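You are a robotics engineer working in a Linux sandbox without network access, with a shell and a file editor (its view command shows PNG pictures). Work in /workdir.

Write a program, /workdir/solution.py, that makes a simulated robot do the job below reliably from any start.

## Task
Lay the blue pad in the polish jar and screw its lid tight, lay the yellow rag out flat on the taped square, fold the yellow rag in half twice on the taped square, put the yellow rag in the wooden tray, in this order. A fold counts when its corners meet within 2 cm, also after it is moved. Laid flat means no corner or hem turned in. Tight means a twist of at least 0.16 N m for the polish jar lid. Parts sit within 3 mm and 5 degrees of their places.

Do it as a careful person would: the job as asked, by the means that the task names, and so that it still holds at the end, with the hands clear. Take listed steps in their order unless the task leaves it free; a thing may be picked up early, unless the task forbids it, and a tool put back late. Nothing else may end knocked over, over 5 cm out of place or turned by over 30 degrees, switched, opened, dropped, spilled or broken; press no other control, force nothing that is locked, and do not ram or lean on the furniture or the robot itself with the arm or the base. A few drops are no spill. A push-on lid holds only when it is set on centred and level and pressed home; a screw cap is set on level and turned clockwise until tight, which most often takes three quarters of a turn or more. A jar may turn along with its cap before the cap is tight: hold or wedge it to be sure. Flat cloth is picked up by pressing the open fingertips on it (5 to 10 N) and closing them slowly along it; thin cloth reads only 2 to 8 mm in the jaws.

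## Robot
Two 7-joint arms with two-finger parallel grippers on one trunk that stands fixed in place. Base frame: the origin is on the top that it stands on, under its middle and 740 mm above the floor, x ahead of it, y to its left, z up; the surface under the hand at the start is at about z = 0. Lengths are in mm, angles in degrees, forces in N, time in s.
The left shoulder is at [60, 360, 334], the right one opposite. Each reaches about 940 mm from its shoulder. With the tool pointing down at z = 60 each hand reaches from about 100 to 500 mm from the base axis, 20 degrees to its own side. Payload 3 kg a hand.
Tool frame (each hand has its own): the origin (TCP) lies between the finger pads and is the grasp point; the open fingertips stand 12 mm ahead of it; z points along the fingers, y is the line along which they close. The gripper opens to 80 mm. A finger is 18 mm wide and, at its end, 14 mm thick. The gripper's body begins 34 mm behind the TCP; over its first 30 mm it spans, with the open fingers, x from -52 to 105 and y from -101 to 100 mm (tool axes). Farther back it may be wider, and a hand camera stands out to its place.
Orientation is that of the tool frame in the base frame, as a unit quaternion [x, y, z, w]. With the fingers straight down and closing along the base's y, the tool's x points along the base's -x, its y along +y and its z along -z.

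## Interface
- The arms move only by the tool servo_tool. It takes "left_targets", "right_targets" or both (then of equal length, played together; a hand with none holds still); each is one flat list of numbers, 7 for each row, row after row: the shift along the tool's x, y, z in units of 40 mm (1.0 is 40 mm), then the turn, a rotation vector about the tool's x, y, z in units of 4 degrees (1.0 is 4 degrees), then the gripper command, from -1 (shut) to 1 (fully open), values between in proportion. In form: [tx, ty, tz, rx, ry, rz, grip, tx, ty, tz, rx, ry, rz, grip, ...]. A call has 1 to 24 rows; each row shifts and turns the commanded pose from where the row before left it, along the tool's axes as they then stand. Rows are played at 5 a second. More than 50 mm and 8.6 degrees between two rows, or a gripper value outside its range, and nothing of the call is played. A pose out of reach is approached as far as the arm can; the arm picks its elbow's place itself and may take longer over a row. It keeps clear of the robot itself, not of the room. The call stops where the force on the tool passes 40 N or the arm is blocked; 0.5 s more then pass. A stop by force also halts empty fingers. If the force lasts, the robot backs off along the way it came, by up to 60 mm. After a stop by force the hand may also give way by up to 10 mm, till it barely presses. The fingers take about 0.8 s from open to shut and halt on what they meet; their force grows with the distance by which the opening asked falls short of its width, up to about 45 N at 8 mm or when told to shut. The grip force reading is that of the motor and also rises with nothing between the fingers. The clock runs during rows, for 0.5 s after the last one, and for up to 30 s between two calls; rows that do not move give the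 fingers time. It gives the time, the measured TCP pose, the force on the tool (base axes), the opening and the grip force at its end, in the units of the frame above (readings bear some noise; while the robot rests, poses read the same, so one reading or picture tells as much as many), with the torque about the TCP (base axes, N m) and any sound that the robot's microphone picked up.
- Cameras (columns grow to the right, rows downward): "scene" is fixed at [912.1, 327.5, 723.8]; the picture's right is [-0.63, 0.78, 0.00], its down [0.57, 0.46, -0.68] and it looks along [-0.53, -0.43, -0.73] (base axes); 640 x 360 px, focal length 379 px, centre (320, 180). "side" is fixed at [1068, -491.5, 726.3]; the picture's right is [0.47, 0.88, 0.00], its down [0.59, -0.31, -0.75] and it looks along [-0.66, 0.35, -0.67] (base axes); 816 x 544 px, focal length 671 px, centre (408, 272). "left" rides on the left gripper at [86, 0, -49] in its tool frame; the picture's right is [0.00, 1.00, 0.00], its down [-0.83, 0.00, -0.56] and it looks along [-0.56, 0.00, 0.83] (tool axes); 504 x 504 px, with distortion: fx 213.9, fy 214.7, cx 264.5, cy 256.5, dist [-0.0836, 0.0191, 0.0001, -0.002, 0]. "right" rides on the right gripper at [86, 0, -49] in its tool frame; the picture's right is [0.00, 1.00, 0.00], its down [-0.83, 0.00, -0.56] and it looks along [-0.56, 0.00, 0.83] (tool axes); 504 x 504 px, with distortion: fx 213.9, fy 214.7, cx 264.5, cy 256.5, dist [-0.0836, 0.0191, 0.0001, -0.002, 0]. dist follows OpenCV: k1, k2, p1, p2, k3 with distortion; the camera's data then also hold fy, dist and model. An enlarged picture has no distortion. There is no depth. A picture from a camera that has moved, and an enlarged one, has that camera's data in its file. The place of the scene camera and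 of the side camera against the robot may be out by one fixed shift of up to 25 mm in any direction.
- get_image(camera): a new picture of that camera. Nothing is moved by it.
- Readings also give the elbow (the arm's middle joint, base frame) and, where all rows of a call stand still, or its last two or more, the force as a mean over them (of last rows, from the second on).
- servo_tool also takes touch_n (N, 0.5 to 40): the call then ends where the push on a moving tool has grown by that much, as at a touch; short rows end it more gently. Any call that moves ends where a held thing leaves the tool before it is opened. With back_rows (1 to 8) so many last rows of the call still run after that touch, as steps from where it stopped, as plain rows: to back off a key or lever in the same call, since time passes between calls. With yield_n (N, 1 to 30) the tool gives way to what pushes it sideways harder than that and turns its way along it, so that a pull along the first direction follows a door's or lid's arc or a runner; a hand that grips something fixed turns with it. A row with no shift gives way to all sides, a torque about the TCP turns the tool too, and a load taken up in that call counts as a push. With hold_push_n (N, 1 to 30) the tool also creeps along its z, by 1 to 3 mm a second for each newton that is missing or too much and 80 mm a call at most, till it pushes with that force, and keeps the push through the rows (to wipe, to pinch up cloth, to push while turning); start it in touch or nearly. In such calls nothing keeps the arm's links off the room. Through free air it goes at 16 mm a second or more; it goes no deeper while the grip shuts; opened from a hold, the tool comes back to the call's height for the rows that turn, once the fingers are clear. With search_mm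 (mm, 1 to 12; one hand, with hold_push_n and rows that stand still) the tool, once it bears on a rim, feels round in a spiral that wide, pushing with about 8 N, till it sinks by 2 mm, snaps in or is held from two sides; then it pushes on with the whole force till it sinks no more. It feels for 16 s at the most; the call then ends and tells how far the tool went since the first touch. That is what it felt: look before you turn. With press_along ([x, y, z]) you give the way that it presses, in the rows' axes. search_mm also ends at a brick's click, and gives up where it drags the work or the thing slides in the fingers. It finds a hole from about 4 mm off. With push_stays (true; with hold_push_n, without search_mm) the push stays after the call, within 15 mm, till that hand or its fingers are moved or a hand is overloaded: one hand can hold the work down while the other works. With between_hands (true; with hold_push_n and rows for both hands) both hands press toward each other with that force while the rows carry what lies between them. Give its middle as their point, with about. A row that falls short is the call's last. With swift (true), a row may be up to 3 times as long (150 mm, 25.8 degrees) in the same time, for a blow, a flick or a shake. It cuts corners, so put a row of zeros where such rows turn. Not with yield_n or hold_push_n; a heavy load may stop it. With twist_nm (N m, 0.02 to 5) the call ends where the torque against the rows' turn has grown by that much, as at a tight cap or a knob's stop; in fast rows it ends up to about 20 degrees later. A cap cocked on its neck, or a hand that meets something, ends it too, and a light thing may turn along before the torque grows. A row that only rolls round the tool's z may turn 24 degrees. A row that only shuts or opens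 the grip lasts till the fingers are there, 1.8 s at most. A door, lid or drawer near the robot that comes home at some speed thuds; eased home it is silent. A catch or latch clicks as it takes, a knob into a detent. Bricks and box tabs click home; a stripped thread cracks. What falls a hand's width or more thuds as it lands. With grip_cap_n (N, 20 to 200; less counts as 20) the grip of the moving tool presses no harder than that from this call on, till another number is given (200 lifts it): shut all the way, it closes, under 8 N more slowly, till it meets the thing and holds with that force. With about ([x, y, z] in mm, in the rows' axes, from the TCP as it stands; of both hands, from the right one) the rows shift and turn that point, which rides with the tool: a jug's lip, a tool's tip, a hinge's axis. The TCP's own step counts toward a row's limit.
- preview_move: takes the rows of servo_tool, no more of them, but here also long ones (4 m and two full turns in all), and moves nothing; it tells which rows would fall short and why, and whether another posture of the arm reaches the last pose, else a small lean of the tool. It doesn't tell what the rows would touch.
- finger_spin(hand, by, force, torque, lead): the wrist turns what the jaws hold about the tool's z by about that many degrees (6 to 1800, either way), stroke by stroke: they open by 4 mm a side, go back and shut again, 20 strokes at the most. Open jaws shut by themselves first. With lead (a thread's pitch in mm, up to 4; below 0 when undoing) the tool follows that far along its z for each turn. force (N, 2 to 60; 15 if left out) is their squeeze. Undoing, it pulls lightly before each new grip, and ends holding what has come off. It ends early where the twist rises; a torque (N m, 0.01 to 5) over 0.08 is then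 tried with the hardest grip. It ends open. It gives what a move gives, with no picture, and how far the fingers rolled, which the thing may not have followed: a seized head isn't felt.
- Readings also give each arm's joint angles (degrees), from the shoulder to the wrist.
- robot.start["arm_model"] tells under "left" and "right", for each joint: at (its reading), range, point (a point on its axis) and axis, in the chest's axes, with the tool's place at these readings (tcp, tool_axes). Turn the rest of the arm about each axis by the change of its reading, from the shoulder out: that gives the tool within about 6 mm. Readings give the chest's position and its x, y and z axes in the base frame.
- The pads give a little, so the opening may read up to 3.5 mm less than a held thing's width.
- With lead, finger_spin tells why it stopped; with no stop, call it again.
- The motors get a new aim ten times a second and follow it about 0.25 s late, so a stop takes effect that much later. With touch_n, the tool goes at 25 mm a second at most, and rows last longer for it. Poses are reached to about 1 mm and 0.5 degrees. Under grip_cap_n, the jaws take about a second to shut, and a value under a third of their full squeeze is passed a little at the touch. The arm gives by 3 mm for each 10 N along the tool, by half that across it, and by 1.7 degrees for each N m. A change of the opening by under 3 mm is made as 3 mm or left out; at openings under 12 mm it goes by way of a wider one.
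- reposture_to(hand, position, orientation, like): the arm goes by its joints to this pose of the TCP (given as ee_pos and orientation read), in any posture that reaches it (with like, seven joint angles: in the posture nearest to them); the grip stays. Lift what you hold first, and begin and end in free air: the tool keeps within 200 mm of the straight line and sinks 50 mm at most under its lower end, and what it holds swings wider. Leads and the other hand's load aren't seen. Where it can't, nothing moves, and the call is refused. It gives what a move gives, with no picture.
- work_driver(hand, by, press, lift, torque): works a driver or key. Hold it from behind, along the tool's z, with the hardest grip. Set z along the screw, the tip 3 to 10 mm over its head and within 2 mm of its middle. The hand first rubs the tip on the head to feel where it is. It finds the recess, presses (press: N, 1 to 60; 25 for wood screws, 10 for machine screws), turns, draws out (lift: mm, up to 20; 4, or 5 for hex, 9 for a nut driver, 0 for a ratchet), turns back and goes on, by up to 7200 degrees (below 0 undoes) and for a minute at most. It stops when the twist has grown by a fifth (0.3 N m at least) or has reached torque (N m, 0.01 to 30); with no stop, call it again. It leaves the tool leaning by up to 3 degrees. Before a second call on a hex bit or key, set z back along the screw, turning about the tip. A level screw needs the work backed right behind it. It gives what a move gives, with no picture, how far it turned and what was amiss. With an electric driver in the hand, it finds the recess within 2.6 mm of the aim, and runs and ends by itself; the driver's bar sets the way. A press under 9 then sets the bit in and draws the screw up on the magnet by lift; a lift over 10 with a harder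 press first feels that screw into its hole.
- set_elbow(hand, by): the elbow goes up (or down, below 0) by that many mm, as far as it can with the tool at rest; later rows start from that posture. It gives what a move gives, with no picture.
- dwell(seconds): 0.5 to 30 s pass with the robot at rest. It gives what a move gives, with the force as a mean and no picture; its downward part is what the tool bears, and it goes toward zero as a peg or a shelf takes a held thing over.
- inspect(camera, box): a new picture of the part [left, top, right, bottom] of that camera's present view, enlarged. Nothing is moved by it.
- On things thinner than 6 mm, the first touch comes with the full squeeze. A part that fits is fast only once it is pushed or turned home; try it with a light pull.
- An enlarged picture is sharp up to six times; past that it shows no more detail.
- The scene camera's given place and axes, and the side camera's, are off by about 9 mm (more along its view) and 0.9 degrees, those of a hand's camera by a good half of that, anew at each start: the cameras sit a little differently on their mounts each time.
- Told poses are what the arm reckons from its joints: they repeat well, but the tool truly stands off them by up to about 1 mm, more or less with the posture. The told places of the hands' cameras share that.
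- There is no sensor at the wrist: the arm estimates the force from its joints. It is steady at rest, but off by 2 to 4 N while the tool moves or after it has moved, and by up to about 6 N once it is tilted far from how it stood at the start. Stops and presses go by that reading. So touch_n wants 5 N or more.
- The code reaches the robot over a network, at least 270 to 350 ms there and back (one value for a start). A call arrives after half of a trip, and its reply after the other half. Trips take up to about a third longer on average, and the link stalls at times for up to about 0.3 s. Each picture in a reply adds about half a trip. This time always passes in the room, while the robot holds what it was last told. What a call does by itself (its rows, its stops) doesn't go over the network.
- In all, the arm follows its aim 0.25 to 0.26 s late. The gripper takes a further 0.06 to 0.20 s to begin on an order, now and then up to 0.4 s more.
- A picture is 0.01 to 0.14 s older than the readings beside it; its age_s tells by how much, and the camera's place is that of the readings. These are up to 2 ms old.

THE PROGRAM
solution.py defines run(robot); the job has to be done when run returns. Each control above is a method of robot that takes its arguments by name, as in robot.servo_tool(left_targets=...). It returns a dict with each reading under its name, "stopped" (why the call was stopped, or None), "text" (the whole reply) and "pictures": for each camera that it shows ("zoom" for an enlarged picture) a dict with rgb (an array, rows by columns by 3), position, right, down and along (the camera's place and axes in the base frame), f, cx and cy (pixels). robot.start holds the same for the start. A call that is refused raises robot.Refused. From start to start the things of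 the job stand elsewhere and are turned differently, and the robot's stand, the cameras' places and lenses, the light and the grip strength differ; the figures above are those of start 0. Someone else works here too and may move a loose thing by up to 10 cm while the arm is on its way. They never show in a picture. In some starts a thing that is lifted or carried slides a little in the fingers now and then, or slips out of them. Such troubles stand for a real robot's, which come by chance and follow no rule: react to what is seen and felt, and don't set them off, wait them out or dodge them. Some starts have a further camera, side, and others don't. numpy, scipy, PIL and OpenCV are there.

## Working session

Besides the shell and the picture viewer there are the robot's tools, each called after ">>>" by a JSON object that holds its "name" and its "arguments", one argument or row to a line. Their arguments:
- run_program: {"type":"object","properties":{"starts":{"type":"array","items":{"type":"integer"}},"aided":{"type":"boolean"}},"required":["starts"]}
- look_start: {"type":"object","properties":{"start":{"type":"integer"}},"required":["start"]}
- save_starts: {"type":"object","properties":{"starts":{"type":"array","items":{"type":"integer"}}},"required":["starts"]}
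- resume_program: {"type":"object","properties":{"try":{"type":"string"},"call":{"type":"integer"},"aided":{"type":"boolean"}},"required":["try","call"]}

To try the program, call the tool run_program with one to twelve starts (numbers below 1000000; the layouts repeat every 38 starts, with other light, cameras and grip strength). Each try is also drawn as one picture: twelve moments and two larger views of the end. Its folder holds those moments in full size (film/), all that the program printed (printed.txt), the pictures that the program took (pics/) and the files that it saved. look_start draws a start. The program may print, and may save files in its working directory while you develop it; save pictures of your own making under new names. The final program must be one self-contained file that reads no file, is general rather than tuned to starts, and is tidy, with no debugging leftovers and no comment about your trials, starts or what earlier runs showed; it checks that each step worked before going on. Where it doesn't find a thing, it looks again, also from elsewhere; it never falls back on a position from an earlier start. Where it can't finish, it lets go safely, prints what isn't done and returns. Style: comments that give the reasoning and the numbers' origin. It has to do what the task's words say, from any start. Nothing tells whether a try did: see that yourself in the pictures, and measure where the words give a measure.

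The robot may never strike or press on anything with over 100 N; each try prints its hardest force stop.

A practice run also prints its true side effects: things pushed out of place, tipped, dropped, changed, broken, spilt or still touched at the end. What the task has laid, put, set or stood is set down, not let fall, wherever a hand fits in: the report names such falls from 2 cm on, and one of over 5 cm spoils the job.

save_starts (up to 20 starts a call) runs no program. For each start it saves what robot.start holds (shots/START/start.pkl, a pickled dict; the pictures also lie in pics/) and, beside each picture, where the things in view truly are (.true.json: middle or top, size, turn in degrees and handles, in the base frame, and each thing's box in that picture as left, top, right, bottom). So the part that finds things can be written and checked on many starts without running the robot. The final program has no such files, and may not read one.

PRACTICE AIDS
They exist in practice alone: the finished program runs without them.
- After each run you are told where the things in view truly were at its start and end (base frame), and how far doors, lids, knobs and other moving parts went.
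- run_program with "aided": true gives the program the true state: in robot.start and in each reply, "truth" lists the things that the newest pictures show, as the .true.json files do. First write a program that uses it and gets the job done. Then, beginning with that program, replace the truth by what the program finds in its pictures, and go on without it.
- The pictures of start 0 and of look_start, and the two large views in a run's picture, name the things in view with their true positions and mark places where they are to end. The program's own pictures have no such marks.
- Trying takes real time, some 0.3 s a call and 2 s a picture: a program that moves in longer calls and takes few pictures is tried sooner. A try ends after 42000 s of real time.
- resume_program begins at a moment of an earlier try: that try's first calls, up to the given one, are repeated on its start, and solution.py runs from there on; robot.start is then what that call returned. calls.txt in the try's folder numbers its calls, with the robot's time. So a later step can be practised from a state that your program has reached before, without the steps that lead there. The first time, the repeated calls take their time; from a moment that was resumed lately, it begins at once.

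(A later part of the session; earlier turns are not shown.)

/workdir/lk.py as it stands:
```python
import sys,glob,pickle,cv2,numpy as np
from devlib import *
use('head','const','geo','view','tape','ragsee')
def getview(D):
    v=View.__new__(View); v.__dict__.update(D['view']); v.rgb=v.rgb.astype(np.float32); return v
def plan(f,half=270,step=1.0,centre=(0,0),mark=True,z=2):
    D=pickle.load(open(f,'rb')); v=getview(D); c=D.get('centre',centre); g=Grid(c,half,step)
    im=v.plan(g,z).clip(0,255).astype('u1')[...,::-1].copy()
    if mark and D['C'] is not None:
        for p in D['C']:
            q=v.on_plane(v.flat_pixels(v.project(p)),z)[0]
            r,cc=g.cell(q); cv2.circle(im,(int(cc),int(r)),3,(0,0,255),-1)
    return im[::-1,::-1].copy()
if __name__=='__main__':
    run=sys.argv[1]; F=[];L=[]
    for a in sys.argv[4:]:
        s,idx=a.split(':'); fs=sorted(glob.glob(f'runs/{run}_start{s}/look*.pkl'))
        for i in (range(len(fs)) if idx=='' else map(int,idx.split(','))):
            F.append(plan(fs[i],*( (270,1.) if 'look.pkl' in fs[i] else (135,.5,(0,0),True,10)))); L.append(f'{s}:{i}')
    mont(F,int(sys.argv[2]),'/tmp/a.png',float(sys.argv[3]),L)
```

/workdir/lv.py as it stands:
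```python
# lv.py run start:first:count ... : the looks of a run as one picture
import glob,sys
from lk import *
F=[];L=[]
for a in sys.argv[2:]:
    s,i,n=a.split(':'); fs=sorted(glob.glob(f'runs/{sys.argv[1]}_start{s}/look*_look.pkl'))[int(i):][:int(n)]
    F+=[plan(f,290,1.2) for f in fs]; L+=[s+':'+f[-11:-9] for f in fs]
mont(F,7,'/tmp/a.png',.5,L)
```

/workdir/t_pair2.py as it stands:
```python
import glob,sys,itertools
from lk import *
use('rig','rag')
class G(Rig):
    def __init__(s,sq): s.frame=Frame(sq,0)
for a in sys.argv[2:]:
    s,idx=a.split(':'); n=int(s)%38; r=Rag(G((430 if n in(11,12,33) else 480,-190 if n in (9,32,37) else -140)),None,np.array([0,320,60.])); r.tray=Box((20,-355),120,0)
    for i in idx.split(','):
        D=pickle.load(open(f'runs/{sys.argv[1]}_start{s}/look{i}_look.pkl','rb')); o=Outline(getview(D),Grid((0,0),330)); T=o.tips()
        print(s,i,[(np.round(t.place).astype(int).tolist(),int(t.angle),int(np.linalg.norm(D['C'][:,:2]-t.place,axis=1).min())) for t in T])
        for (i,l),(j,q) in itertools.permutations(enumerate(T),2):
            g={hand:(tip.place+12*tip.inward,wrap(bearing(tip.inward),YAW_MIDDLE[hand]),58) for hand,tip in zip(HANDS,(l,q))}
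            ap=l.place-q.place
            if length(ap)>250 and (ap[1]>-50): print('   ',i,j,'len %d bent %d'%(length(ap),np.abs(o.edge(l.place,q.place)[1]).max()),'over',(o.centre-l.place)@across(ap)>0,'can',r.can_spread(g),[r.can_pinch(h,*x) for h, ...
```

>>> {"name": "run_program", "arguments": {
  "starts": [136,137,138,146,147,148,151,152,154,161,163,164],
  "aided": true
}}

```text
start 136: the program ran to its end; ended at 402 s after 192 calls; force stops 0; side effects: none; picture: runs/050_start136/film.png
truly, at the start (base frame, mm): polish jar middle [458.0, 165.0, 38.0], turned 178.0 degrees; blue polish pad middle [538.0, 161.0, 20.0], turned 178.0 degrees; polish jar lid middle [608.0, 135.0, 19.0], turned 91.0 degrees; yellow rag middle [472.0, -135.0, 19.0], its own corners [[579.0, -167.0, 1.0], [546.0, -86.0, 1.0], [496.0, -42.0, 24.0], [334.0, -226.0, 2.0]], 29% lying open; taped square top [480.0, -140.0, 0.0], turned 90.0 degrees; wooden tray top [516.0, -505.0, 6.0], turned 77.0 degrees; polish board middle [538.0, 161.0, 6.0], turned 178.0 degrees; wooden tray middle [516.0, -505.0, 20.0], turned 77.0 degrees
truly, at the end (base frame, mm): polish jar middle [461.0, 167.0, 38.0], turned 133.0 degrees; blue polish pad middle [463.0, 167.0, 53.0], turned 8.0 degrees; polish jar lid middle [461.0, 167.0, 60.0], turned 2.0 degrees; yellow rag middle [508.0, -518.0, 10.0], its own corners [[444.0, -420.0, 7.0], [452.0, -417.0, 8.0], [447.0, -413.0, 13.0], [450.0, -413.0, 14.0]], 26% lying open; taped square top [480.0, -140.0, 0.0], turned 90.0 degrees; wooden tray top [515.0, -508.0, 6.0], turned 77.0 degrees; wooden tray middle [515.0, -508.0, 20.0], turned 77.0 degrees; polish board middle [538.0, 161.0, 6.0], turned 177.0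 degrees

start 137: the program ran to its end; ended at 771 s after 299 calls; force stops 1, the hardest at 40 N; side effects: none; picture: runs/050_start137/film.png
truly, at the start (base frame, mm): polish jar middle [458.0, 177.0, 38.0], turned 175.0 degrees; blue polish pad middle [538.0, 170.0, 20.0], turned 175.0 degrees; polish jar lid middle [641.0, 178.0, 19.0], turned -153.0 degrees; yellow rag middle [472.0, -135.0, 19.0], its own corners [[579.0, -167.0, 1.0], [546.0, -86.0, 1.0], [496.0, -42.0, 24.0], [334.0, -226.0, 2.0]], 29% lying open; taped square top [480.0, -140.0, 0.0], turned 90.0 degrees; wooden tray top [545.0, -497.0, 6.0], turned 93.0 degrees; polish board middle [538.0, 170.0, 6.0], turned 175.0 degrees; wooden tray middle [545.0, -497.0, 20.0], turned 93.0 degrees
truly, at the end (base frame, mm): polish jar middle [459.0, 176.0, 38.0], turned 126.0 degrees; blue polish pad middle [458.0, 175.0, 53.0], turned -97.0 degrees; polish jar lid middle [459.0, 176.0, 60.0], turned 74.0 degrees; yellow rag middle [471.0, -151.0, 2.0], its own corners [[647.0, -322.0, 1.0], [656.0, 9.0, 1.0], [291.0, 17.0, 11.0], [278.0, -302.0, 4.0]], 98% lying open; taped square top [480.0, -140.0, 0.0], turned 90.0 degrees; wooden tray top [545.0, -497.0, 6.0], turned 93.0 degrees; polish board middle [539.0, 170.0, 6.0], turned 175.0 degrees

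start 138: the program ran to its end; ended at 398 s after 179 calls; force stops 0; side effects: none; picture: runs/050_start138/film.png
truly, at the start (base frame, mm): polish jar middle [444.0, 184.0, 38.0], turned 170.0 degrees; blue polish pad middle [523.0, 170.0, 20.0], turned 170.0 degrees; polish jar lid middle [629.0, 195.0, 15.0], turned 2.0 degrees; yellow rag middle [472.0, -135.0, 19.0], its own corners [[579.0, -167.0, 1.0], [546.0, -86.0, 1.0], [496.0, -42.0, 24.0], [334.0, -226.0, 2.0]], 29% lying open; taped square top [480.0, -140.0, 0.0], turned 90.0 degrees; wooden tray top [526.0, -500.0, 6.0], turned 94.0 degrees; polish board middle [523.0, 170.0, 6.0], turned 170.0 degrees; wooden tray middle [526.0, -500.0, 20.0], turned 94.0 degrees
truly, at the end (base frame, mm): polish jar middle [446.0, 184.0, 38.0], turned 131.0 degrees; blue polish pad middle [444.0, 184.0, 53.0], turned 145.0 degrees; polish jar lid middle [446.0, 184.0, 60.0], turned -121.0 degrees; yellow rag middle [529.0, -521.0, 10.0], its own corners [[435.0, -443.0, 13.0], [443.0, -448.0, 7.0], [443.0, -441.0, 8.0], [438.0, -439.0, 10.0]], 26% lying open; taped square top [480.0, -140.0, 0.0], turned 90.0 degrees; wooden tray top [526.0, -502.0, 6.0], turned 94.0 degrees; polish board middle [523.0, 170.0, 6.0], turned 170.0 degrees; wooden tray middle [526.0, -502.0, 20.0], turned 94.0 degrees

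start 146: the program ran to its end; ended at 785 s after 326 calls; force stops 1, the hardest at 40 N; side effects: none; picture: runs/050_start146/film.png
truly, at the start (base frame, mm): polish jar middle [495.0, 133.0, 38.0], turned 177.0 degrees; blue polish pad middle [575.0, 128.0, 20.0], turned 177.0 degrees; polish jar lid middle [652.0, 77.0, 17.0], turned -32.0 degrees; yellow rag middle [472.0, -185.0, 19.0], its own corners [[579.0, -217.0, 1.0], [546.0, -136.0, 1.0], [496.0, -92.0, 24.0], [334.0, -276.0, 2.0]], 29% lying open; taped square top [480.0, -190.0, 0.0], turned 90.0 degrees; wooden tray top [515.0, -547.0, 6.0], turned 83.0 degrees; polish board middle [575.0, 128.0, 6.0], turned 177.0 degrees; wooden tray middle [515.0, -547.0, 20.0], turned 83.0 degrees
truly, at the end (base frame, mm): polish jar middle [496.0, 133.0, 38.0], turned 132.0 degrees; blue polish pad middle [497.0, 133.0, 53.0], turned 36.0 degrees; polish jar lid middle [496.0, 133.0, 60.0], turned -17.0 degrees; yellow rag middle [473.0, -168.0, 5.0], its own corners [[406.0, -260.0, 1.0], [395.0, -256.0, 7.0], [379.0, -247.0, 1.0], [406.0, -232.0, 1.0]], 27% lying open; taped square top [480.0, -190.0, 0.0], turned 90.0 degrees; wooden tray top [515.0, -547.0, 6.0], turned 83.0 degrees; polish board middle [575.0, 128.0, 6.0], turned 177.0 degrees

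start 147: the program ran to its end; ended at 408 s after 180 calls; force stops 0; side effects: none; picture: runs/050_start147/film.png
truly, at the start (base frame, mm): polish jar middle [455.0, 160.0, 38.0], turned 174.0 degrees; blue polish pad middle [535.0, 152.0, 20.0], turned 174.0 degrees; polish jar lid middle [610.0, 159.0, 19.0], turned 120.0 degrees; yellow rag middle [422.0, -135.0, 19.0], its own corners [[529.0, -167.0, 1.0], [496.0, -86.0, 1.0], [446.0, -42.0, 24.0], [284.0, -226.0, 2.0]], 29% lying open; taped square top [430.0, -140.0, 0.0], turned 90.0 degrees; wooden tray top [482.0, -485.0, 6.0], turned 88.0 degrees; polish board middle [535.0, 152.0, 6.0], turned 174.0 degrees; wooden tray middle [482.0, -485.0, 20.0], turned 88.0 degrees
truly, at the end (base frame, mm): polish jar middle [457.0, 161.0, 38.0], turned 130.0 degrees; blue polish pad middle [457.0, 161.0, 53.0], turned 10.0 degrees; polish jar lid middle [457.0, 161.0, 60.0], turned 20.0 degrees; yellow rag middle [482.0, -511.0, 10.0], its own corners [[402.0, -423.0, 9.0], [403.0, -420.0, 12.0], [401.0, -421.0, 16.0], [399.0, -427.0, 8.0]], 26% lying open; taped square top [430.0, -140.0, 0.0], turned 90.0 degrees; wooden tray top [481.0, -490.0, 6.0], turned 88.0 degrees; wooden tray middle [481.0, -490.0, 20.0], turned 88.0 degrees; polish board middle [536.0, 152.0, 6.0], turned 174.0 degrees

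start 148: the program ran to its end; ended at 360 s after 163 calls; force stops 0; side effects: none; picture: runs/050_start148/film.png
truly, at the start (base frame, mm): polish jar middle [465.0, 153.0, 38.0], turned -179.0 degrees; blue polish pad middle [641.0, 123.0, 20.0], turned -37.0 degrees; polish jar lid middle [662.0, 200.0, 14.0], turned 50.0 degrees; yellow rag middle [472.0, -135.0, 19.0], its own corners [[579.0, -167.0, 1.0], [546.0, -86.0, 1.0], [496.0, -42.0, 24.0], [334.0, -226.0, 2.0]], 29% lying open; taped square top [480.0, -140.0, 0.0], turned 90.0 degrees; wooden tray top [560.0, -496.0, 6.0], turned 83.0 degrees; wooden tray middle [560.0, -496.0, 20.0], turned 83.0 degrees; polish board middle [545.0, 155.0, 6.0], turned -179.0 degrees
truly, at the end (base frame, mm): polish jar middle [466.0, 153.0, 38.0], turned 139.0 degrees; blue polish pad middle [464.0, 153.0, 53.0], turned -66.0 degrees; polish jar lid middle [466.0, 153.0, 60.0], turned -74.0 degrees; yellow rag middle [557.0, -510.0, 10.0], its own corners [[485.0, -419.0, 7.0], [492.0, -415.0, 8.0], [487.0, -412.0, 9.0], [486.0, -411.0, 13.0]], 26% lying open; taped square top [480.0, -140.0, 0.0], turned 90.0 degrees; wooden tray top [560.0, -498.0, 6.0], turned 84.0 degrees; wooden tray middle [560.0, -498.0, 20.0], turned 84.0 degrees; polish board middle [546.0, 155.0, 6.0], turned -179.0 degrees

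start 151: the program ran to its end; ended at 475 s after 201 calls; force stops 0; side effects: none; picture: runs/050_start151/film.png
truly, at the start (base frame, mm): polish jar middle [485.0, 113.0, 38.0], turned 177.0 degrees; blue polish pad middle [565.0, 108.0, 20.0], turned 177.0 degrees; polish jar lid middle [665.0, 104.0, 19.0], turned 39.0 degrees; yellow rag middle [472.0, -185.0, 19.0], its own corners [[579.0, -217.0, 1.0], [546.0, -136.0, 1.0], [496.0, -92.0, 24.0], [334.0, -276.0, 2.0]], 29% lying open; taped square top [480.0, -190.0, 0.0], turned 90.0 degrees; wooden tray top [467.0, -553.0, 6.0], turned 85.0 degrees; polish board middle [565.0, 108.0, 6.0], turned 177.0 degrees; wooden tray middle [467.0, -553.0, 20.0], turned 85.0 degrees
truly, at the end (base frame, mm): polish jar middle [485.0, 114.0, 38.0], turned 135.0 degrees; blue polish pad middle [484.0, 115.0, 53.0], turned 13.0 degrees; polish jar lid middle [485.0, 114.0, 60.0], turned -76.0 degrees; yellow rag middle [461.0, -559.0, 10.0], its own corners [[391.0, -459.0, 11.0], [396.0, -462.0, 13.0], [387.0, -468.0, 8.0], [395.0, -460.0, 8.0]], 26% lying open; taped square top [480.0, -190.0, 0.0], turned 90.0 degrees; wooden tray top [467.0, -553.0, 6.0], turned 85.0 degrees; wooden tray middle [467.0, -553.0, 20.0], turned 85.0 degrees; polish board middle [566.0, 108.0, 6.0], turned 176.0 degrees

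start 152: the program ran to its end; ended at 692 s after 311 calls; force stops 0; side effects: none; picture: runs/050_start152/film.png
truly, at the start (base frame, mm): polish jar middle [467.0, 188.0, 38.0], turned 161.0 degrees; blue polish pad middle [542.0, 163.0, 20.0], turned 161.0 degrees; polish jar lid middle [649.0, 168.0, 16.0], turned 90.0 degrees; yellow rag middle [472.0, -135.0, 19.0], its own corners [[579.0, -167.0, 1.0], [546.0, -86.0, 1.0], [496.0, -42.0, 24.0], [334.0, -226.0, 2.0]], 29% lying open; taped square top [480.0, -140.0, 0.0], turned 90.0 degrees; wooden tray top [545.0, -499.0, 6.0], turned 83.0 degrees; polish board middle [542.0, 163.0, 6.0], turned 161.0 degrees; wooden tray middle [545.0, -499.0, 20.0], turned 83.0 degrees
truly, at the end (base frame, mm): polish jar middle [467.0, 190.0, 38.0], turned 116.0 degrees; blue polish pad middle [467.0, 190.0, 53.0], turned 112.0 degrees; polish jar lid middle [467.0, 190.0, 60.0], turned 162.0 degrees; yellow rag middle [539.0, -520.0, 10.0], its own corners [[466.0, -426.0, 8.0], [464.0, -425.0, 13.0], [461.0, -426.0, 17.0], [461.0, -435.0, 7.0]], 26% lying open; taped square top [480.0, -140.0, 0.0], turned 90.0 degrees; wooden tray top [545.0, -500.0, 6.0], turned 83.0 degrees; wooden tray middle [545.0, -500.0, 20.0], turned 83.0 degrees; polish board middle [543.0, 162.0, 6.0], turned 161.0 degrees

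start 154: the program ran to its end; ended at 418 s after 201 calls; force stops 0; side effects: none; picture: runs/050_start154/film.png
truly, at the start (base frame, mm): polish jar middle [461.0, 175.0, 38.0], turned 174.0 degrees; blue polish pad middle [541.0, 166.0, 20.0], turned 174.0 degrees; polish jar lid middle [622.0, 178.0, 19.0], turned -51.0 degrees; yellow rag middle [472.0, -135.0, 19.0], its own corners [[579.0, -167.0, 1.0], [546.0, -86.0, 1.0], [496.0, -42.0, 24.0], [334.0, -226.0, 2.0]], 29% lying open; taped square top [480.0, -140.0, 0.0], turned 90.0 degrees; wooden tray top [473.0, -491.0, 6.0], turned 90.0 degrees; polish board middle [541.0, 166.0, 6.0], turned 174.0 degrees; wooden tray middle [473.0, -491.0, 20.0], turned 90.0 degrees
truly, at the end (base frame, mm): polish jar middle [463.0, 174.0, 38.0], turned 127.0 degrees; blue polish pad middle [465.0, 173.0, 53.0], turned 9.0 degrees; polish jar lid middle [463.0, 174.0, 60.0], turned -156.0 degrees; yellow rag middle [470.0, -513.0, 10.0], its own corners [[379.0, -431.0, 12.0], [384.0, -439.0, 7.0], [382.0, -432.0, 8.0], [381.0, -430.0, 9.0]], 26% lying open; taped square top [480.0, -140.0, 0.0], turned 90.0 degrees; wooden tray top [473.0, -493.0, 6.0], turned 90.0 degrees; wooden tray middle [473.0, -493.0, 20.0], turned 90.0 degrees; polish board middle [542.0, 166.0, 6.0], turned 173.0 degrees

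start 161: the program ran to its end; ended at 430 s after 192 calls; force stops 1, the hardest at 40 N; side effects: none; picture: runs/050_start161/film.png
truly, at the start (base frame, mm): polish jar middle [483.0, 136.0, 38.0], turned 166.0 degrees; blue polish pad middle [561.0, 116.0, 20.0], turned 166.0 degrees; polish jar lid middle [617.0, 62.0, 19.0], turned -118.0 degrees; yellow rag middle [472.0, -185.0, 19.0], its own corners [[579.0, -217.0, 1.0], [546.0, -136.0, 1.0], [496.0, -92.0, 24.0], [334.0, -276.0, 2.0]], 29% lying open; taped square top [480.0, -190.0, 0.0], turned 90.0 degrees; wooden tray top [489.0, -533.0, 6.0], turned 89.0 degrees; polish board middle [561.0, 116.0, 6.0], turned 166.0 degrees; wooden tray middle [489.0, -533.0, 20.0], turned 89.0 degrees
truly, at the end (base frame, mm): polish jar middle [485.0, 133.0, 38.0], turned 122.0 degrees; blue polish pad middle [484.0, 133.0, 53.0], turned 12.0 degrees; polish jar lid middle [485.0, 133.0, 60.0], turned 117.0 degrees; yellow rag middle [491.0, -558.0, 10.0], its own corners [[408.0, -473.0, 8.0], [406.0, -471.0, 9.0], [403.0, -473.0, 12.0], [406.0, -477.0, 7.0]], 27% lying open; taped square top [480.0, -190.0, 0.0], turned 90.0 degrees; wooden tray top [489.0, -537.0, 6.0], turned 89.0 degrees; wooden tray middle [489.0, -537.0, 20.0], turned 89.0 degrees; polish board middle [561.0, 115.0, 6.0], turned 165.0 degrees

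start 163: the program ran to its end; ended at 796 s after 311 calls; force stops 1, the hardest at 40 N; side effects: none; picture: runs/050_start163/film.png
truly, at the start (base frame, mm): polish jar middle [447.0, 170.0, 38.0], turned 173.0 degrees; blue polish pad middle [527.0, 161.0, 20.0], turned 173.0 degrees; polish jar lid middle [599.0, 118.0, 19.0], turned 31.0 degrees; yellow rag middle [422.0, -135.0, 19.0], its own corners [[529.0, -167.0, 1.0], [496.0, -86.0, 1.0], [446.0, -42.0, 24.0], [284.0, -226.0, 2.0]], 29% lying open; taped square top [430.0, -140.0, 0.0], turned 90.0 degrees; wooden tray top [515.0, -494.0, 6.0], turned 86.0 degrees; wooden tray middle [515.0, -494.0, 20.0], turned 86.0 degrees; polish board middle [527.0, 161.0, 6.0], turned 173.0 degrees
truly, at the end (base frame, mm): polish jar middle [449.0, 170.0, 38.0], turned 132.0 degrees; blue polish pad middle [451.0, 169.0, 53.0], turned 8.0 degrees; polish jar lid middle [449.0, 170.0, 60.0], turned -94.0 degrees; yellow rag middle [428.0, -137.0, 1.0], its own corners [[591.0, 53.0, 1.0], [278.0, 25.0, 26.0], [260.0, -323.0, 3.0], [592.0, -324.0, 1.0]], 100% lying open; taped square top [430.0, -140.0, 0.0], turned 90.0 degrees; wooden tray top [515.0, -494.0, 6.0], turned 86.0 degrees; polish board middle [527.0, 161.0, 6.0], turned 173.0 degrees

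start 164: the program ran to its end; ended at 515 s after 214 calls; force stops 0; side effects: none; picture: runs/050_start164/film.png
truly, at the start (base frame, mm): polish jar middle [427.0, 194.0, 38.0], turned 166.0 degrees; blue polish pad middle [505.0, 175.0, 20.0], turned 166.0 degrees; polish jar lid middle [603.0, 127.0, 17.0], turned -44.0 degrees; yellow rag middle [422.0, -135.0, 19.0], its own corners [[529.0, -167.0, 1.0], [496.0, -86.0, 1.0], [446.0, -42.0, 24.0], [284.0, -226.0, 2.0]], 29% lying open; taped square top [430.0, -140.0, 0.0], turned 90.0 degrees; wooden tray top [465.0, -496.0, 6.0], turned 97.0 degrees; polish board middle [505.0, 175.0, 6.0], turned 166.0 degrees; wooden tray middle [465.0, -496.0, 20.0], turned 97.0 degrees
truly, at the end (base frame, mm): polish jar middle [428.0, 194.0, 38.0], turned 123.0 degrees; blue polish pad middle [428.0, 194.0, 53.0], turned 10.0 degrees; polish jar lid middle [428.0, 194.0, 60.0], turned -72.0 degrees; yellow rag middle [466.0, -523.0, 10.0], its own corners [[366.0, -454.0, 15.0], [369.0, -460.0, 7.0], [372.0, -452.0, 8.0], [367.0, -451.0, 9.0]], 26% lying open; taped square top [430.0, -140.0, 0.0], turned 90.0 degrees; wooden tray top [466.0, -501.0, 6.0], turned 97.0 degrees; wooden tray middle [466.0, -501.0, 20.0], turned 97.0 degrees; polish board middle [505.0, 175.0, 6.0], turned 166.0 degrees
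```

```bash
cd /workdir && python sp.py 050 | cut -c1-420; for f in runs/050_start*; do echo -n "${f#runs/} "; grep -h "STEP fold_second" -B1 -A12 $f/log.txt | grep -E "SEEN| G " | sed -e 's/SEEN t[0-9]* //' -e 's/ A[0-9.]* | / /' | tr '\n' '|' ; echo; done | cut -c1-480
```

```text
136 x288*>F.97/s5/z6 fold1:52>H8/s4 fold2>Q13/s3 ?>Q11/s3
137 x295!F>F.96/s6/z14 R365>F.99/s3/z1 fold1:52>H6/s3 fold2>Q40/s11 shake>C40 x393>C93 x326>C97 L293>F1.00/s5/z4 L367>F1.00/s5/z4 fold1:52>H5/s3 fold2*>Q47/s3 shake>C34 x396>C70 x323>F.98/s11/z11
138 x297>F.96/s7/z26 R369>F.99/s5/z4 fold1:52>H9/s3 fold2>Q24/s3 ?>Q11/s3
146 x296>F.95/s10/z29 R-!arm>F.95/s9/z29 L346>F1.00/s3/z5 fold1:52>H47/s20 shake!F>C61 x347>C108 x363>F.93/s16/z8 near337**!reach>F.88/s8/z8 L321>F.98/s6/z18 R367>F.99/s6/z11 fold1:52>H3/s4 fold2>Q30/s10
147 x294>F.94/s9/z29 L327>F.99/s3/z4 fold1:52>H2/s2 fold2>Q14/s3 ?>Q10/s3
148 x295>F.99/s4/z1 fold1:52>H10/s4 fold2>Q11/s2 ?>Q10/s3
151 x319>F.99/s5/z1 R-!arm>F.99/s5/z1 L370>F1.00/s3/z1 L326>F.99/s6/z1 fold1:52>H3/s4 fold2>Q14/s3 ?>Q11/s3
152 x294>F.92/s41/z30 L345>F1.00/s3/z3 L328>F1.00/s2/z4 ?***>F.95/s6/z3 L361**>F.99/s7/z4 L326>F1.00/s2/z3 L369>F.99/s2/z4 fold1:52>H2/s1 fold2>Q21/s4 ?>Q13/s3
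154 x296>F.95/s6/z31 R362>F.99/s5/z6 fold1:52>H8/s3 fold2>Q18/s3 ?>Q10/s4
161 x296!F>F.95/s8/z29 R-!arm>F.95/s8/z29 L344>F1.00/s5/z5 fold1:52>H2/s2 fold2>Q12/s2 ?>Q7/s3
163 x297>F.97/s18/z4 L315*>F.93/s33/z1 x398>C60 x317**!reach>C102 x395>C48 x-***!reach>C48 x395>C43 x325!F>C92 x329>F.90/s6/z11 L320>F.89/s5/z11 L332>F1.00/s7/z26 L315>F.99/s11/z25 L355*>F1.00/s12/z26
164 x302>F.98/s9/z12 L361>F.99/s6/z13 L328>F.99/s5/z12 L365>F1.00/s3/z7 fold1:52>H3/s3 fold2>Q13/s4 ?>Q10/s3
050_start136 [370,170,369,166] s4 H far[6,-6] near[2,-3] top 12|  G w6.2 4.9|[192,168,190,168] s3 Q u[5,0,-8,-6] v[-9,0,-8,-8] max 13 z[1,3,5,7] top 19|[168,195,171,196] s3 Q u[5,0,-3,-3] v[-7,0,-6,-3] max 11 z[7,8,13,14] top 24|
050_start137 [333,188,336,186] s3 H far[-6,1] near[-1,-2] top 10|  G w3.1 5.4|[170,209,173,185] s11 Q u[27,0,-5,-2] v[-12,0,13,14] max 40 z[1,1,5,7] top 17|[421,8,406,76] s85 C [[-2,-22],[101,-35],[51,-38],[-297,88]] top 38 0.34|[334,187,334,187] s3 H far[-5,-2] near[-1,-3] top 11|  G w3.7 4.8|[154,188,154,189] s3 Q u[13,0,-34,-29] v[1,0,5,-1] max 47 z[1,1,5,11] top 16|[381,4,385,197] s24 C [[-33,-76],[-42,-31],[30,-59],[-305,97]] top 37 0.30|
050_start138 [335,188,340,187] s3 H far[-9,0] near[-4,-3] top 13|  G w4.0 4.8|[171,188,169,190] s3 Q u[17,0,-7,-4] v[-1,0,-2,-6] max 24 z[1,1,2,7] top 19|[194,172,189,175] s3 Q u[7,0,-2,1] v[-1,0,-5,-8] max 11 z[7,8,10,13] top 22|
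050_start146 [335,186,339,187] s4 H far[1,-1] near[1,-3] top 15|  G w4.8 3.7|[171,186,186,191] s10 Q u[0,0,-27,-11] v[-28,0,-15,-24] max 30 z[1,1,1,7] top 33|
050_start147 [336,187,335,187] s2 H far[-2,-2] near[-1,-2] top 10|  G w3.5 5.7|[171,186,170,186] s3 Q u[8,0,-5,-4] v[-2,0,2,0] max 14 z[1,4,4,8] top 17|[188,177,192,172] s3 Q u[4,0,-3,-2] v[-3,0,1,-1] max 10 z[8,9,12,16] top 21|
050_start148 [372,171,372,166] s4 H far[8,-6] near[3,-8] top 15|  G w6.5 5.5|[193,168,192,171] s2 Q u[6,0,-5,-2] v[-9,0,-6,-10] max 11 z[1,3,4,7] top 19|[167,195,171,194] s3 Q u[5,0,-2,-3] v[-7,0,-5,-6] max 10 z[7,8,9,13] top 24|
050_start151 [370,168,370,167] s4 H far[1,-3] near[3,-2] top 11|  G w6.2 5.4|[193,169,190,169] s3 Q u[12,0,-2,5] v[-7,0,-6,-8] max 14 z[2,1,5,7] top 19|[170,190,169,192] s3 Q u[9,0,-1,2] v[-7,0,-4,1] max 11 z[8,8,11,13] top 25|
050_start152 [334,188,338,188] s1 H far[-2,-2] near[-2,-2] top 8|  G w3.2 4.9|[170,188,170,188] s4 Q u[13,0,-7,-5] v[-7,0,1,-3] max 21 z[1,3,1,5] top 20|[190,177,189,171] s3 Q u[9,0,-1,1] v[-4,0,-2,-5] max 13 z[7,8,13,17] top 25|
050_start154 [335,187,336,183] s3 H far[-8,1] near[-3,-4] top 14|  G w5.5 4.3|[172,188,168,185] s3 Q u[13,0,-5,-3] v[1,0,0,-3] max 18 z[1,1,1,6] top 18|[191,168,188,175] s4 Q u[7,0,-2,-1] v[2,0,-1,-3] max 10 z[7,8,9,12] top 24|
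050_start161 [336,187,336,187] s2 H far[0,-2] near[-1,-1] top 7|  G w3.3 5.4|[171,190,169,187] s2 Q u[9,0,-3,-1] v[-3,0,-2,-6] max 12 z[1,1,3,5] top 18|[194,174,191,172] s3 Q u[4,0,-2,0] v[-2,0,-2,-5] max 7 z[7,8,9,12] top 22|
050_start163 
050_start164 [337,190,336,188] s3 H far[-2,-3] near[1,-3] top 7|  G w3.6 4.6|[173,192,172,186] s4 Q u[12,0,0,6] v[-7,0,-5,-10] max 13 z[1,2,4,9] top 16|[192,174,190,175] s3 Q u[8,0,-2,1] v[-4,0,-5,-6] max 10 z[7,8,9,15] top 23|
```

```bash
cd /workdir && grep -E "SEEN|STEP|cost|grips|taut|pinch|cut" runs/050_start163/log.txt | cut -c1-200 | head -70; python t_pair2.py 050 163:01,02; python lv.py 050 163:0:14
```

```text
SEEN t179 [223,173,246,104] s50 A33.9 | C [[99,-27],[66,54],[16,98],[-146,-86]] top 62 0.29
  STEP open_up stalls 0 ext 150
  cost 73
  grips [3,94,-170] [-137,-76,50]
   pinch z12.8 w2.8 w2.3
  taut 297 F4 w3.0 2.3 > 2.8 2.3
SEEN t222 [368,331,369,327] s18 A120.7 | F [341,331,374,328] z[1,1,4,1] mid[-19,-3] top 18 0.97
  STEP open_up stalls 0 ext 196
  cost 38
  grips [139,143,-109] [-189,154,-40]
   pinch z12.8 w0.0 w0.0
   pinch z12.1 w2.5 w1.6
  taut 315 F3 w2.5 1.4 > 2.5 1.4
SEEN t284 [327,339,334,379] s33 A116.1 | F [308,284,334,376] z[1,1,1,1] mid[-35,28] top 36 0.93
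  STEP open_up stalls 0 ext 223
  cost 158
  grips [-175,166,-54] [107,-145,128]
   pinch z12.8 w2.3 w1.8
  taut 398 F0 w2.3 1.8 > 2.3 1.8
SEEN t319 [300,415,268,102] s27 A60.9 | C [[-110,-206],[148,58],[-75,184],[122,8]] top 35 0.50
  STEP open_up stalls 1 ext 209
  cost 56
  grips [133,56,-171] [-99,-196,55]
    cut 328 reach right hand out of reach, approached as far as the arm can: row 2 (row 2: joint 4 at its end (1 is at the shoulder); short by 14.0 mm and 0.0 deg [40,43,1,98,-2,40,-129] [66,-2,-67,17
    cut 329 reach right hand out of reach, approached as far as the arm can: row 1 (row 1: joint 4 at its end (1 is at the shoulder); short by 15.0 mm and 0.0 deg [40,44,1,97,-2,39,-128] [79,-2,-80,17
    cut 330 reach right hand out of reach, approached as far as the arm can: row 1 (row 1: joint 4 at its end (1 is at the shoulder); short by 14.0 mm and 0.0 deg [40,45,1,97,-1,38,-129] [88,-2,-88,17
    cut 331 reach right hand out of reach, approached as far as the arm can: row 1 (row 1: joint 4 at its end (1 is at the shoulder); short by 13.0 mm and 0.0 deg [40,45,1,97,-1,37,-129] [100,-2,-100,
   pinch z15.2 w0.0 w0.0
    cut 334 reach right hand out of reach, approached as far as the arm can: row 1 (row 1: joint 4 at its end (1 is at the shoulder); short by 10.0 mm and 0.0 deg [41,42,2,99,-2,39,-128] [107,-2,-107,
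    cut 335 reach right hand out of reach, approached as far as the arm can: row 1 (row 1: the arm would meet the robot's body; short by 15.0 mm and 0.0 degrees) [41,43,2,99,-2,38,-127] [108,-2,-108,1
    cut 336 reach right hand out of reach, approached as far as the arm can: row 1 (row 1: the arm would meet the robot's body; short by 15.0 mm and 0.0 degrees) [41,44,2,98,-2,38,-127] [108,-2,-108,1
    cut 337 reach right hand out of reach, approached as far as the arm can: row 1 (row 1: the arm would meet the robot's body; short by 14.0 mm and 0.0 degrees) [40,45,2,98,-2,37,-128] [108,-2,-108,1
   pinch z14.5 w0.0 w0.0
   pinch z11.4 w3.0 w2.3
  taut 317 F4 w2.8 2.3 > 2.8 2.3
SEEN t380 [265,347,311,373] s20 A102.5 | C [[-177,-172],[-164,192],[76,191],[97,-178]] top 31 0.80
  STEP open_up stalls 2 ext 208
  cost 201
  grips [-167,174,-91] [88,-168,139]
   pinch z12.8 w2.3 w2.1
  taut 395 F0 w2.3 1.8 > 2.3 1.8
SEEN t428 [298,412,196,178] s75 A48.3 | C [[51,-74],[-113,215],[143,59],[-106,-206]] top 44 0.40
  STEP open_up stalls 2 ext 209
  cost 62
  grips [129,52,-167] [-100,-192,62]
    cut 438 reach right hand out of reach, approached as far as the arm can: row 2 (row 2: joint 4 at its end (1 is at the shoulder); short by 14.0 mm and 0.0 deg [35,43,7,98,-8,40,-121] [66,-2,-66,17
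    cut 439 reach right hand out of reach, approached as far as the arm can: row 1 (row 1: joint 4 at its end (1 is at the shoulder); short by 15.0 mm and 0.0 deg [35,44,7,97,-8,39,-121] [79,-2,-78,17
    cut 440 reach right hand out of reach, approached as far as the arm can: row 1 (row 1: joint 4 at its end (1 is at the shoulder); short by 14.0 mm and 0.0 deg [35,45,7,97,-8,38,-120] [92,-2,-91,17
    cut 442 reach right hand out of reach, approached as far as the arm can: row 1 (row 1: joint 4 at its end (1 is at the shoulder); short by 13.0 mm and 0.0 deg [35,46,7,97,-8,38,-120] [107,-2,-106,
   pinch z15.2 w0.0 w0.0
    cut 446 reach right hand out of reach, approached as far as the arm can: row 1 (row 1: joint 4 at its end (1 is at the shoulder); short by 9.0 mm and 0.0 degr [36,42,8,99,-8,39,-119] [104,-2,-102,
    cut 447 reach right hand out of reach, approached as far as the arm can: row 1 (row 1: the arm would meet the robot's body; short by 14.0 mm and 0.0 degrees) [36,44,7,99,-9,38,-119] [113,-2,-112,1
    cut 448 reach right hand out of reach, approached as far as the arm can: row 1 (row 1: the arm would meet the robot's body; short by 15.0 mm and 0.0 degrees) [36,45,7,98,-9,38,-119] [113,-2,-113,1
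    cut 449 reach right hand out of reach, approached as far as the arm can: row 1 (row 1: the arm would meet the robot's body; short by 14.0 mm and 0.0 degrees) [35,45,8,98,-9,37,-120] [113,-2,-113,1
   pinch z14.5 w0.0 w0.0
    cut 452 reach right hand out of reach, approached as far as the arm can: row 1 (row 1: the arm would meet the robot's body; short by 13.0 mm and 0.0 degrees) [36,42,8,101,-9,38,-119] [92,-2,-90,17
    cut 453 reach right hand out of reach, approached as far as the arm can: row 1 (row 1: joint 4 at its end (1 is at the shoulder); short by 15.0 mm and 0.0 deg [36,43,8,100,-9,37,-118] [99,-2,-97,1
    cut 454 reach right hand out of reach, approached as far as the arm can: row 1 (row 1: joint 4 at its end (1 is at the shoulder); short by 14.0 mm and 0.0 deg [36,44,8,100,-9,37,-118] [101,-2,-99,
    cut 455 reach right hand out of reach, approached as far as the arm can: row 1 (row 1: joint 4 at its end (1 is at the shoulder); short by 15.0 mm and 0.0 deg [36,45,8,99,-9,37,-118] [101,-2,-99,1
   pinch z13.8 w0.0 w0.0
SEEN t472 [295,411,198,176] s74 A48.3 | C [[51,-74],[-113,215],[143,59],[-106,-206]] top 44 0.40
  STEP open_up stalls 3 ext 210
  cost 75
  grips [-114,201,-78] [53,-91,142]
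   pinch z12.8 w3.0 w1.8
  taut 395 F2 w3.2 1.8 > 3.0 1.8
SEEN t514 [47,394,147,417] s60 A43.4 | C [[-43,-112],[-126,204],[45,-72],[32,-229]] top 33 0.36
  STEP open_up stalls 4 ext 228
  cost 62
  grips [-128,188,-72] [31,-68,161]
163 01 [([-198, 162], 99, 3), ([175, -169], 100, 3), ([-191, -163], 101, 5), ([142, 154], 116, 2)]
    0 1 len 498 bent 69 over False can True [np.True_, np.True_] [-373.  331.]
    0 2 len 325 bent 3 over False can False [np.True_, False] [ -7. 325.]
    0 3 len 340 bent 8 over True can True [np.True_, np.True_] [-340.    8.]
    1 2 len 366 bent 3 over True can False [False, False] [366.  -6.]
    2 1 len 366 bent 3 over False can False [np.True_, np.True_] [-366.    6.]
    3 0 len 340 bent 8 over False can True [np.True_, np.True_] [340.  -8.]
    3 1 len 324 bent 24 over True can True [np.True_, np.True_] [-33. 323.]
    3 2 len 459 bent 69 over False can False [np.True_, False] [333. 317.]
163 02 [([126, 219], 99, 4), ([114, -154], 100, 3), ([-214, -118], 112, 0), ([-182, 176], 130, 16)]
    0 1 len 373 bent 8 over True can True [np.True_, np.True_] [ 12. 373.]
    0 2 len 478 bent 69 over False can False [np.True_, False] [340. 337.]
    0 3 len 310 bent 27 over False can True [np.True_, np.True_] [308.  43.]
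    1 2 len 329 bent 7 over True can False [False, False] [328. -36.]
    2 1 len 329 bent 7 over False can False [np.True_, np.True_] [-328.   36.]
    3 0 len 310 bent 27 over True can False [np.True_, False] [-308.  -43.]
    3 1 len 443 bent 69 over False can True [np.True_, np.True_] [-296.  330.]
    3 2 len 295 bent 12 over False can False [np.True_, False] [ 32. 294.]
```

View /tmp/a.png

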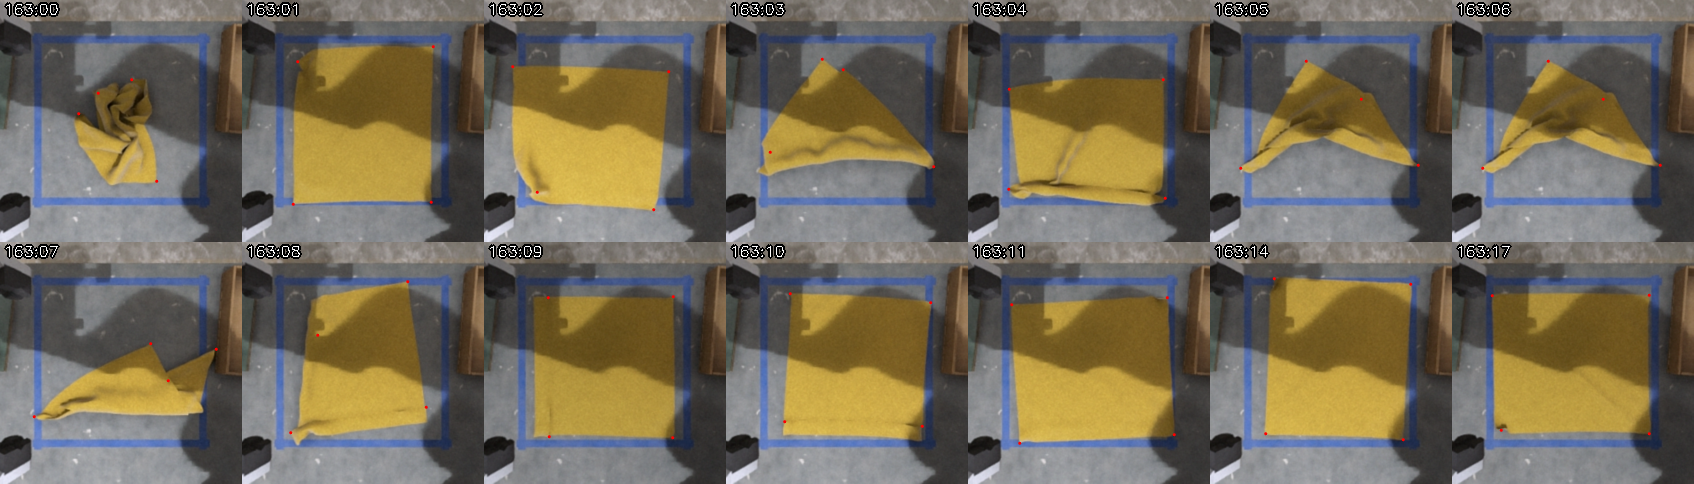

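```bash
cd /workdir && grep -E "SEEN|STEP|pinch| G " runs/048_start116/log.txt | cut -c1-160 | sed -n 7,18p; echo; grep -E "SEEN|STEP|pinch| G |cut|gaps|grips" runs/050_start146/log.txt | cut -c1-250 | sed -n 3,24p; echo;  grep -E "SEEN|STEP|pinch| G |cut|gaps|grips" runs/050_start152/log.txt | cut -c1-200 | sed -n 8,30p; grep -h "other arm" runs/049*/log.txt runs/050*/log.txt | cut -c1-260; python lv.py 050 146:2:5 137:2:4 152:3:3
```

```text
SEEN t274 [335,368,333,369] s5 A123.8 | F [337,373,331,373] z[1,3,1,1] mid[10,3] top 6 0.99
  STEP fold_first stalls 0 ext 190
   pinch z12.8 w3.1 w3.1
SEEN t316 [334,186,339,186] s3 A63.3 | H far[-9,2] near[-3,-2] top 11
  STEP fold_second stalls 0 ext 170
   pinch z12.8 w6.1
  G w6.1 12.6
SEEN t358 [188,236,165,179] s12 A36.1 | C [[-76,-65],[-36,28],[-110,50],[-98,-58]] top 42 0.30
  STEP open_up stalls 0 ext 171
   pinch z13.0 w3.1
SEEN t394 [368,3,376,99] s40 A38.9 | C [[-20,-41],[4,-46],[36,9],[-300,96]] top 33 0.33
  STEP open_up stalls 0 ext 298

  grips [3,94,-167] [-138,-76,52]
   pinch z12.8 w2.9 w1.9
SEEN t282 [359,307,375,333] s10 A117.9 | F [343,322,376,334] z[1,1,29,4] mid[2,6] top 29 0.95
  STEP open_up stalls 0 ext 208
  grips [-160,-163,51] [194,-135,143]
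    cut 289 reach left hand out of reach, approached as far as the arm can: row 15 (row 15: the arm would meet the other arm; short by 17.0 mm and 3.0 degrees) [66,50,4,75,-4,56,119]
    cut 290 reach left hand out of reach, approached as far as the arm can: row 1 (row 1: the arm would meet the other arm; short by 43.0 mm and 0.0 degrees) [67,50,4,75,-4,56,119]
    cut 297 reach left hand out of reach, approached as far as the arm can: row 15 (row 15: the arm would meet the other arm; short by 13.0 mm and 1.0 degrees) [70,52,0,72,0,56,119]
    cut 300 reach left hand out of reach, approached as far as the arm can: row 8 (row 8: the arm would meet the other arm; short by 31.0 mm and 0.0 degrees) [70,51,0,72,0,57,119] [-20,27,24,112,-16,44,-130]
SEEN t308 [358,308,375,333] s9 A117.9 | F [343,322,376,334] z[1,1,29,4] mid[2,6] top 29 0.95
  STEP open_up stalls 0 ext 208
  grips [149,172,-125] [-183,138,-53]
   pinch z12.8 w2.2 w1.8
SEEN t355 [331,370,337,370] s3 A124.3 | F [333,370,337,377] z[4,1,1,5] mid[-3,13] top 7 1.00
  gaps [-6,-7,-7,-10,-3,-4,-2,-8] z [1,1,5,4]
  STEP fold_first stalls 1 ext 197
   pinch z12.8 w2.2 w2.8
SEEN t402 [340,184,356,189] s20 A64.4 | H far[-25,-2] near[-44,17] top 22
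  STEP open_up stalls 0 ext 178
    cut 412 stopped in row 14 (right hand): the force on the tool passed its limit at 40 N (the readings are from after the stop); the commanded pose is now the m [27,18,-12,168,-32,-6,18]
   pinch z13.8 w3.5
SEEN t448 [452,17,492,66] s160 A61.9 | C [[-11,-4],[203,37],[1,-23],[-295,94]] top 26 0.50

   pinch z12.8 w2.3 w2.3
SEEN t332 [330,371,337,373] s3 A124.8 | F [334,373,339,379] z[1,1,3,2] mid[-2,16] top 6 1.00
  STEP open_up stalls 0 ext 213
  grips [141,205,-129] [-170,180,-43]
   pinch z12.8 w2.3 w1.8
SEEN t373 [373,330,370,334] s2 A124.2 | F [376,332,377,338] z[1,1,4,4] mid[8,-5] top 5 1.00
  gaps [-7,-9,-3,-10,-4,-8,-6,-9] z [1,4,4,1]
  STEP fold_first stalls 0 ext 201
   pinch z12.8 w0.0 w2.8
   pinch z12.1 w0.0
   pinch z11.4 w0.0
SEEN t425 [371,333,368,293] s6 A116.5 | F [379,336,376,297] z[1,1,3,3] mid[15,-6] top 27 0.95
  STEP open_up stalls 0 ext 202
  grips [199,119,-141] [-155,163,-54]
   pinch z12.8 w0.0 w2.0
   pinch z12.1 w0.0
   pinch z11.4 w2.2
SEEN t492 [326,368,335,373] s7 A123.2 | F [334,368,336,375] z[4,3,1,3] mid[-19,19] top 8 0.99
  STEP open_up stalls 0 ext 234
  grips [105,224,-122] [-201,164,-34]
   pinch z12.8 w1.9 w1.8
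SEEN t533 [373,334,375,332] s2 A125.6 | F [376,337,377,338] z[2,3,1,3] mid[17,2] top 5 1.00
  STEP open_up stalls 0 ext 208
    cut 250 reach left hand out of reach, approached as far as the arm can: row 15 (row 15: the arm would meet the other arm; short by 5.0 mm and 1.0 degrees) [70,41,-2,91,2,48,119]
    cut 252 reach left hand out of reach, approached as far as the arm can: row 1 (row 1: the arm would meet the other arm; short by 39.0 mm and 0.0 degrees) [70,41,-2,91,2,48,119]
    cut 289 reach left hand out of reach, approached as far as the arm can: row 15 (row 15: the arm would meet the other arm; short by 17.0 mm and 3.0 degrees) [66,50,4,75,-4,56,119]
    cut 290 reach left hand out of reach, approached as far as the arm can: row 1 (row 1: the arm would meet the other arm; short by 43.0 mm and 0.0 degrees) [67,50,4,75,-4,56,119]
    cut 297 reach left hand out of reach, approached as far as the arm can: row 15 (row 15: the arm would meet the other arm; short by 13.0 mm and 1.0 degrees) [70,52,0,72,0,56,119]
    cut 300 reach left hand out of reach, approached as far as the arm can: row 8 (row 8: the arm would meet the other arm; short by 31.0 mm and 0.0 degrees) [70,51,0,72,0,57,119] [-20,27,24,112,-16,44,-130]
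    cut 234 reach left hand out of reach, approached as far as the arm can: row 14 (row 14: the arm would meet the other arm; short by 21.0 mm and 3.0 degrees) [52,50,25,80,-23,55,118]
    cut 235 reach left hand out of reach, approached as far as the arm can: row 1 (row 1: the arm would meet the other arm; short by 34.0 mm and 0.0 degrees) [52,50,25,80,-23,55,118]
    cut 242 reach left hand out of reach, approached as far as the arm can: row 14 (row 14: the arm would meet the other arm; short by 30.0 mm and 2.0 degrees) [62,47,10,80,-9,54,111]
    cut 239 reach left hand out of reach, approached as far as the arm can: row 15 (row 15: the arm would meet the other arm; short by 19.0 mm and 3.0 degrees) [64,46,9,82,-8,52,119]
    cut 240 reach left hand out of reach, approached as far as the arm can: row 1 (row 1: the arm would meet the other arm; short by 45.0 mm and 0.0 degrees) [64,46,9,82,-8,52,119]
    cut 248 reach left hand out of reach, approached as far as the arm can: row 15 (row 15: the arm would meet the other arm; short by 15.0 mm and 1.0 degrees) [67,48,4,79,-4,53,119]
    cut 252 reach left hand out of reach, approached as far as the arm can: row 8 (row 8: the arm would meet the other arm; short by 32.0 mm and 0.0 degrees) [68,48,3,79,-2,53,118] [-13,22,15,118,-9,40,-133]
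```

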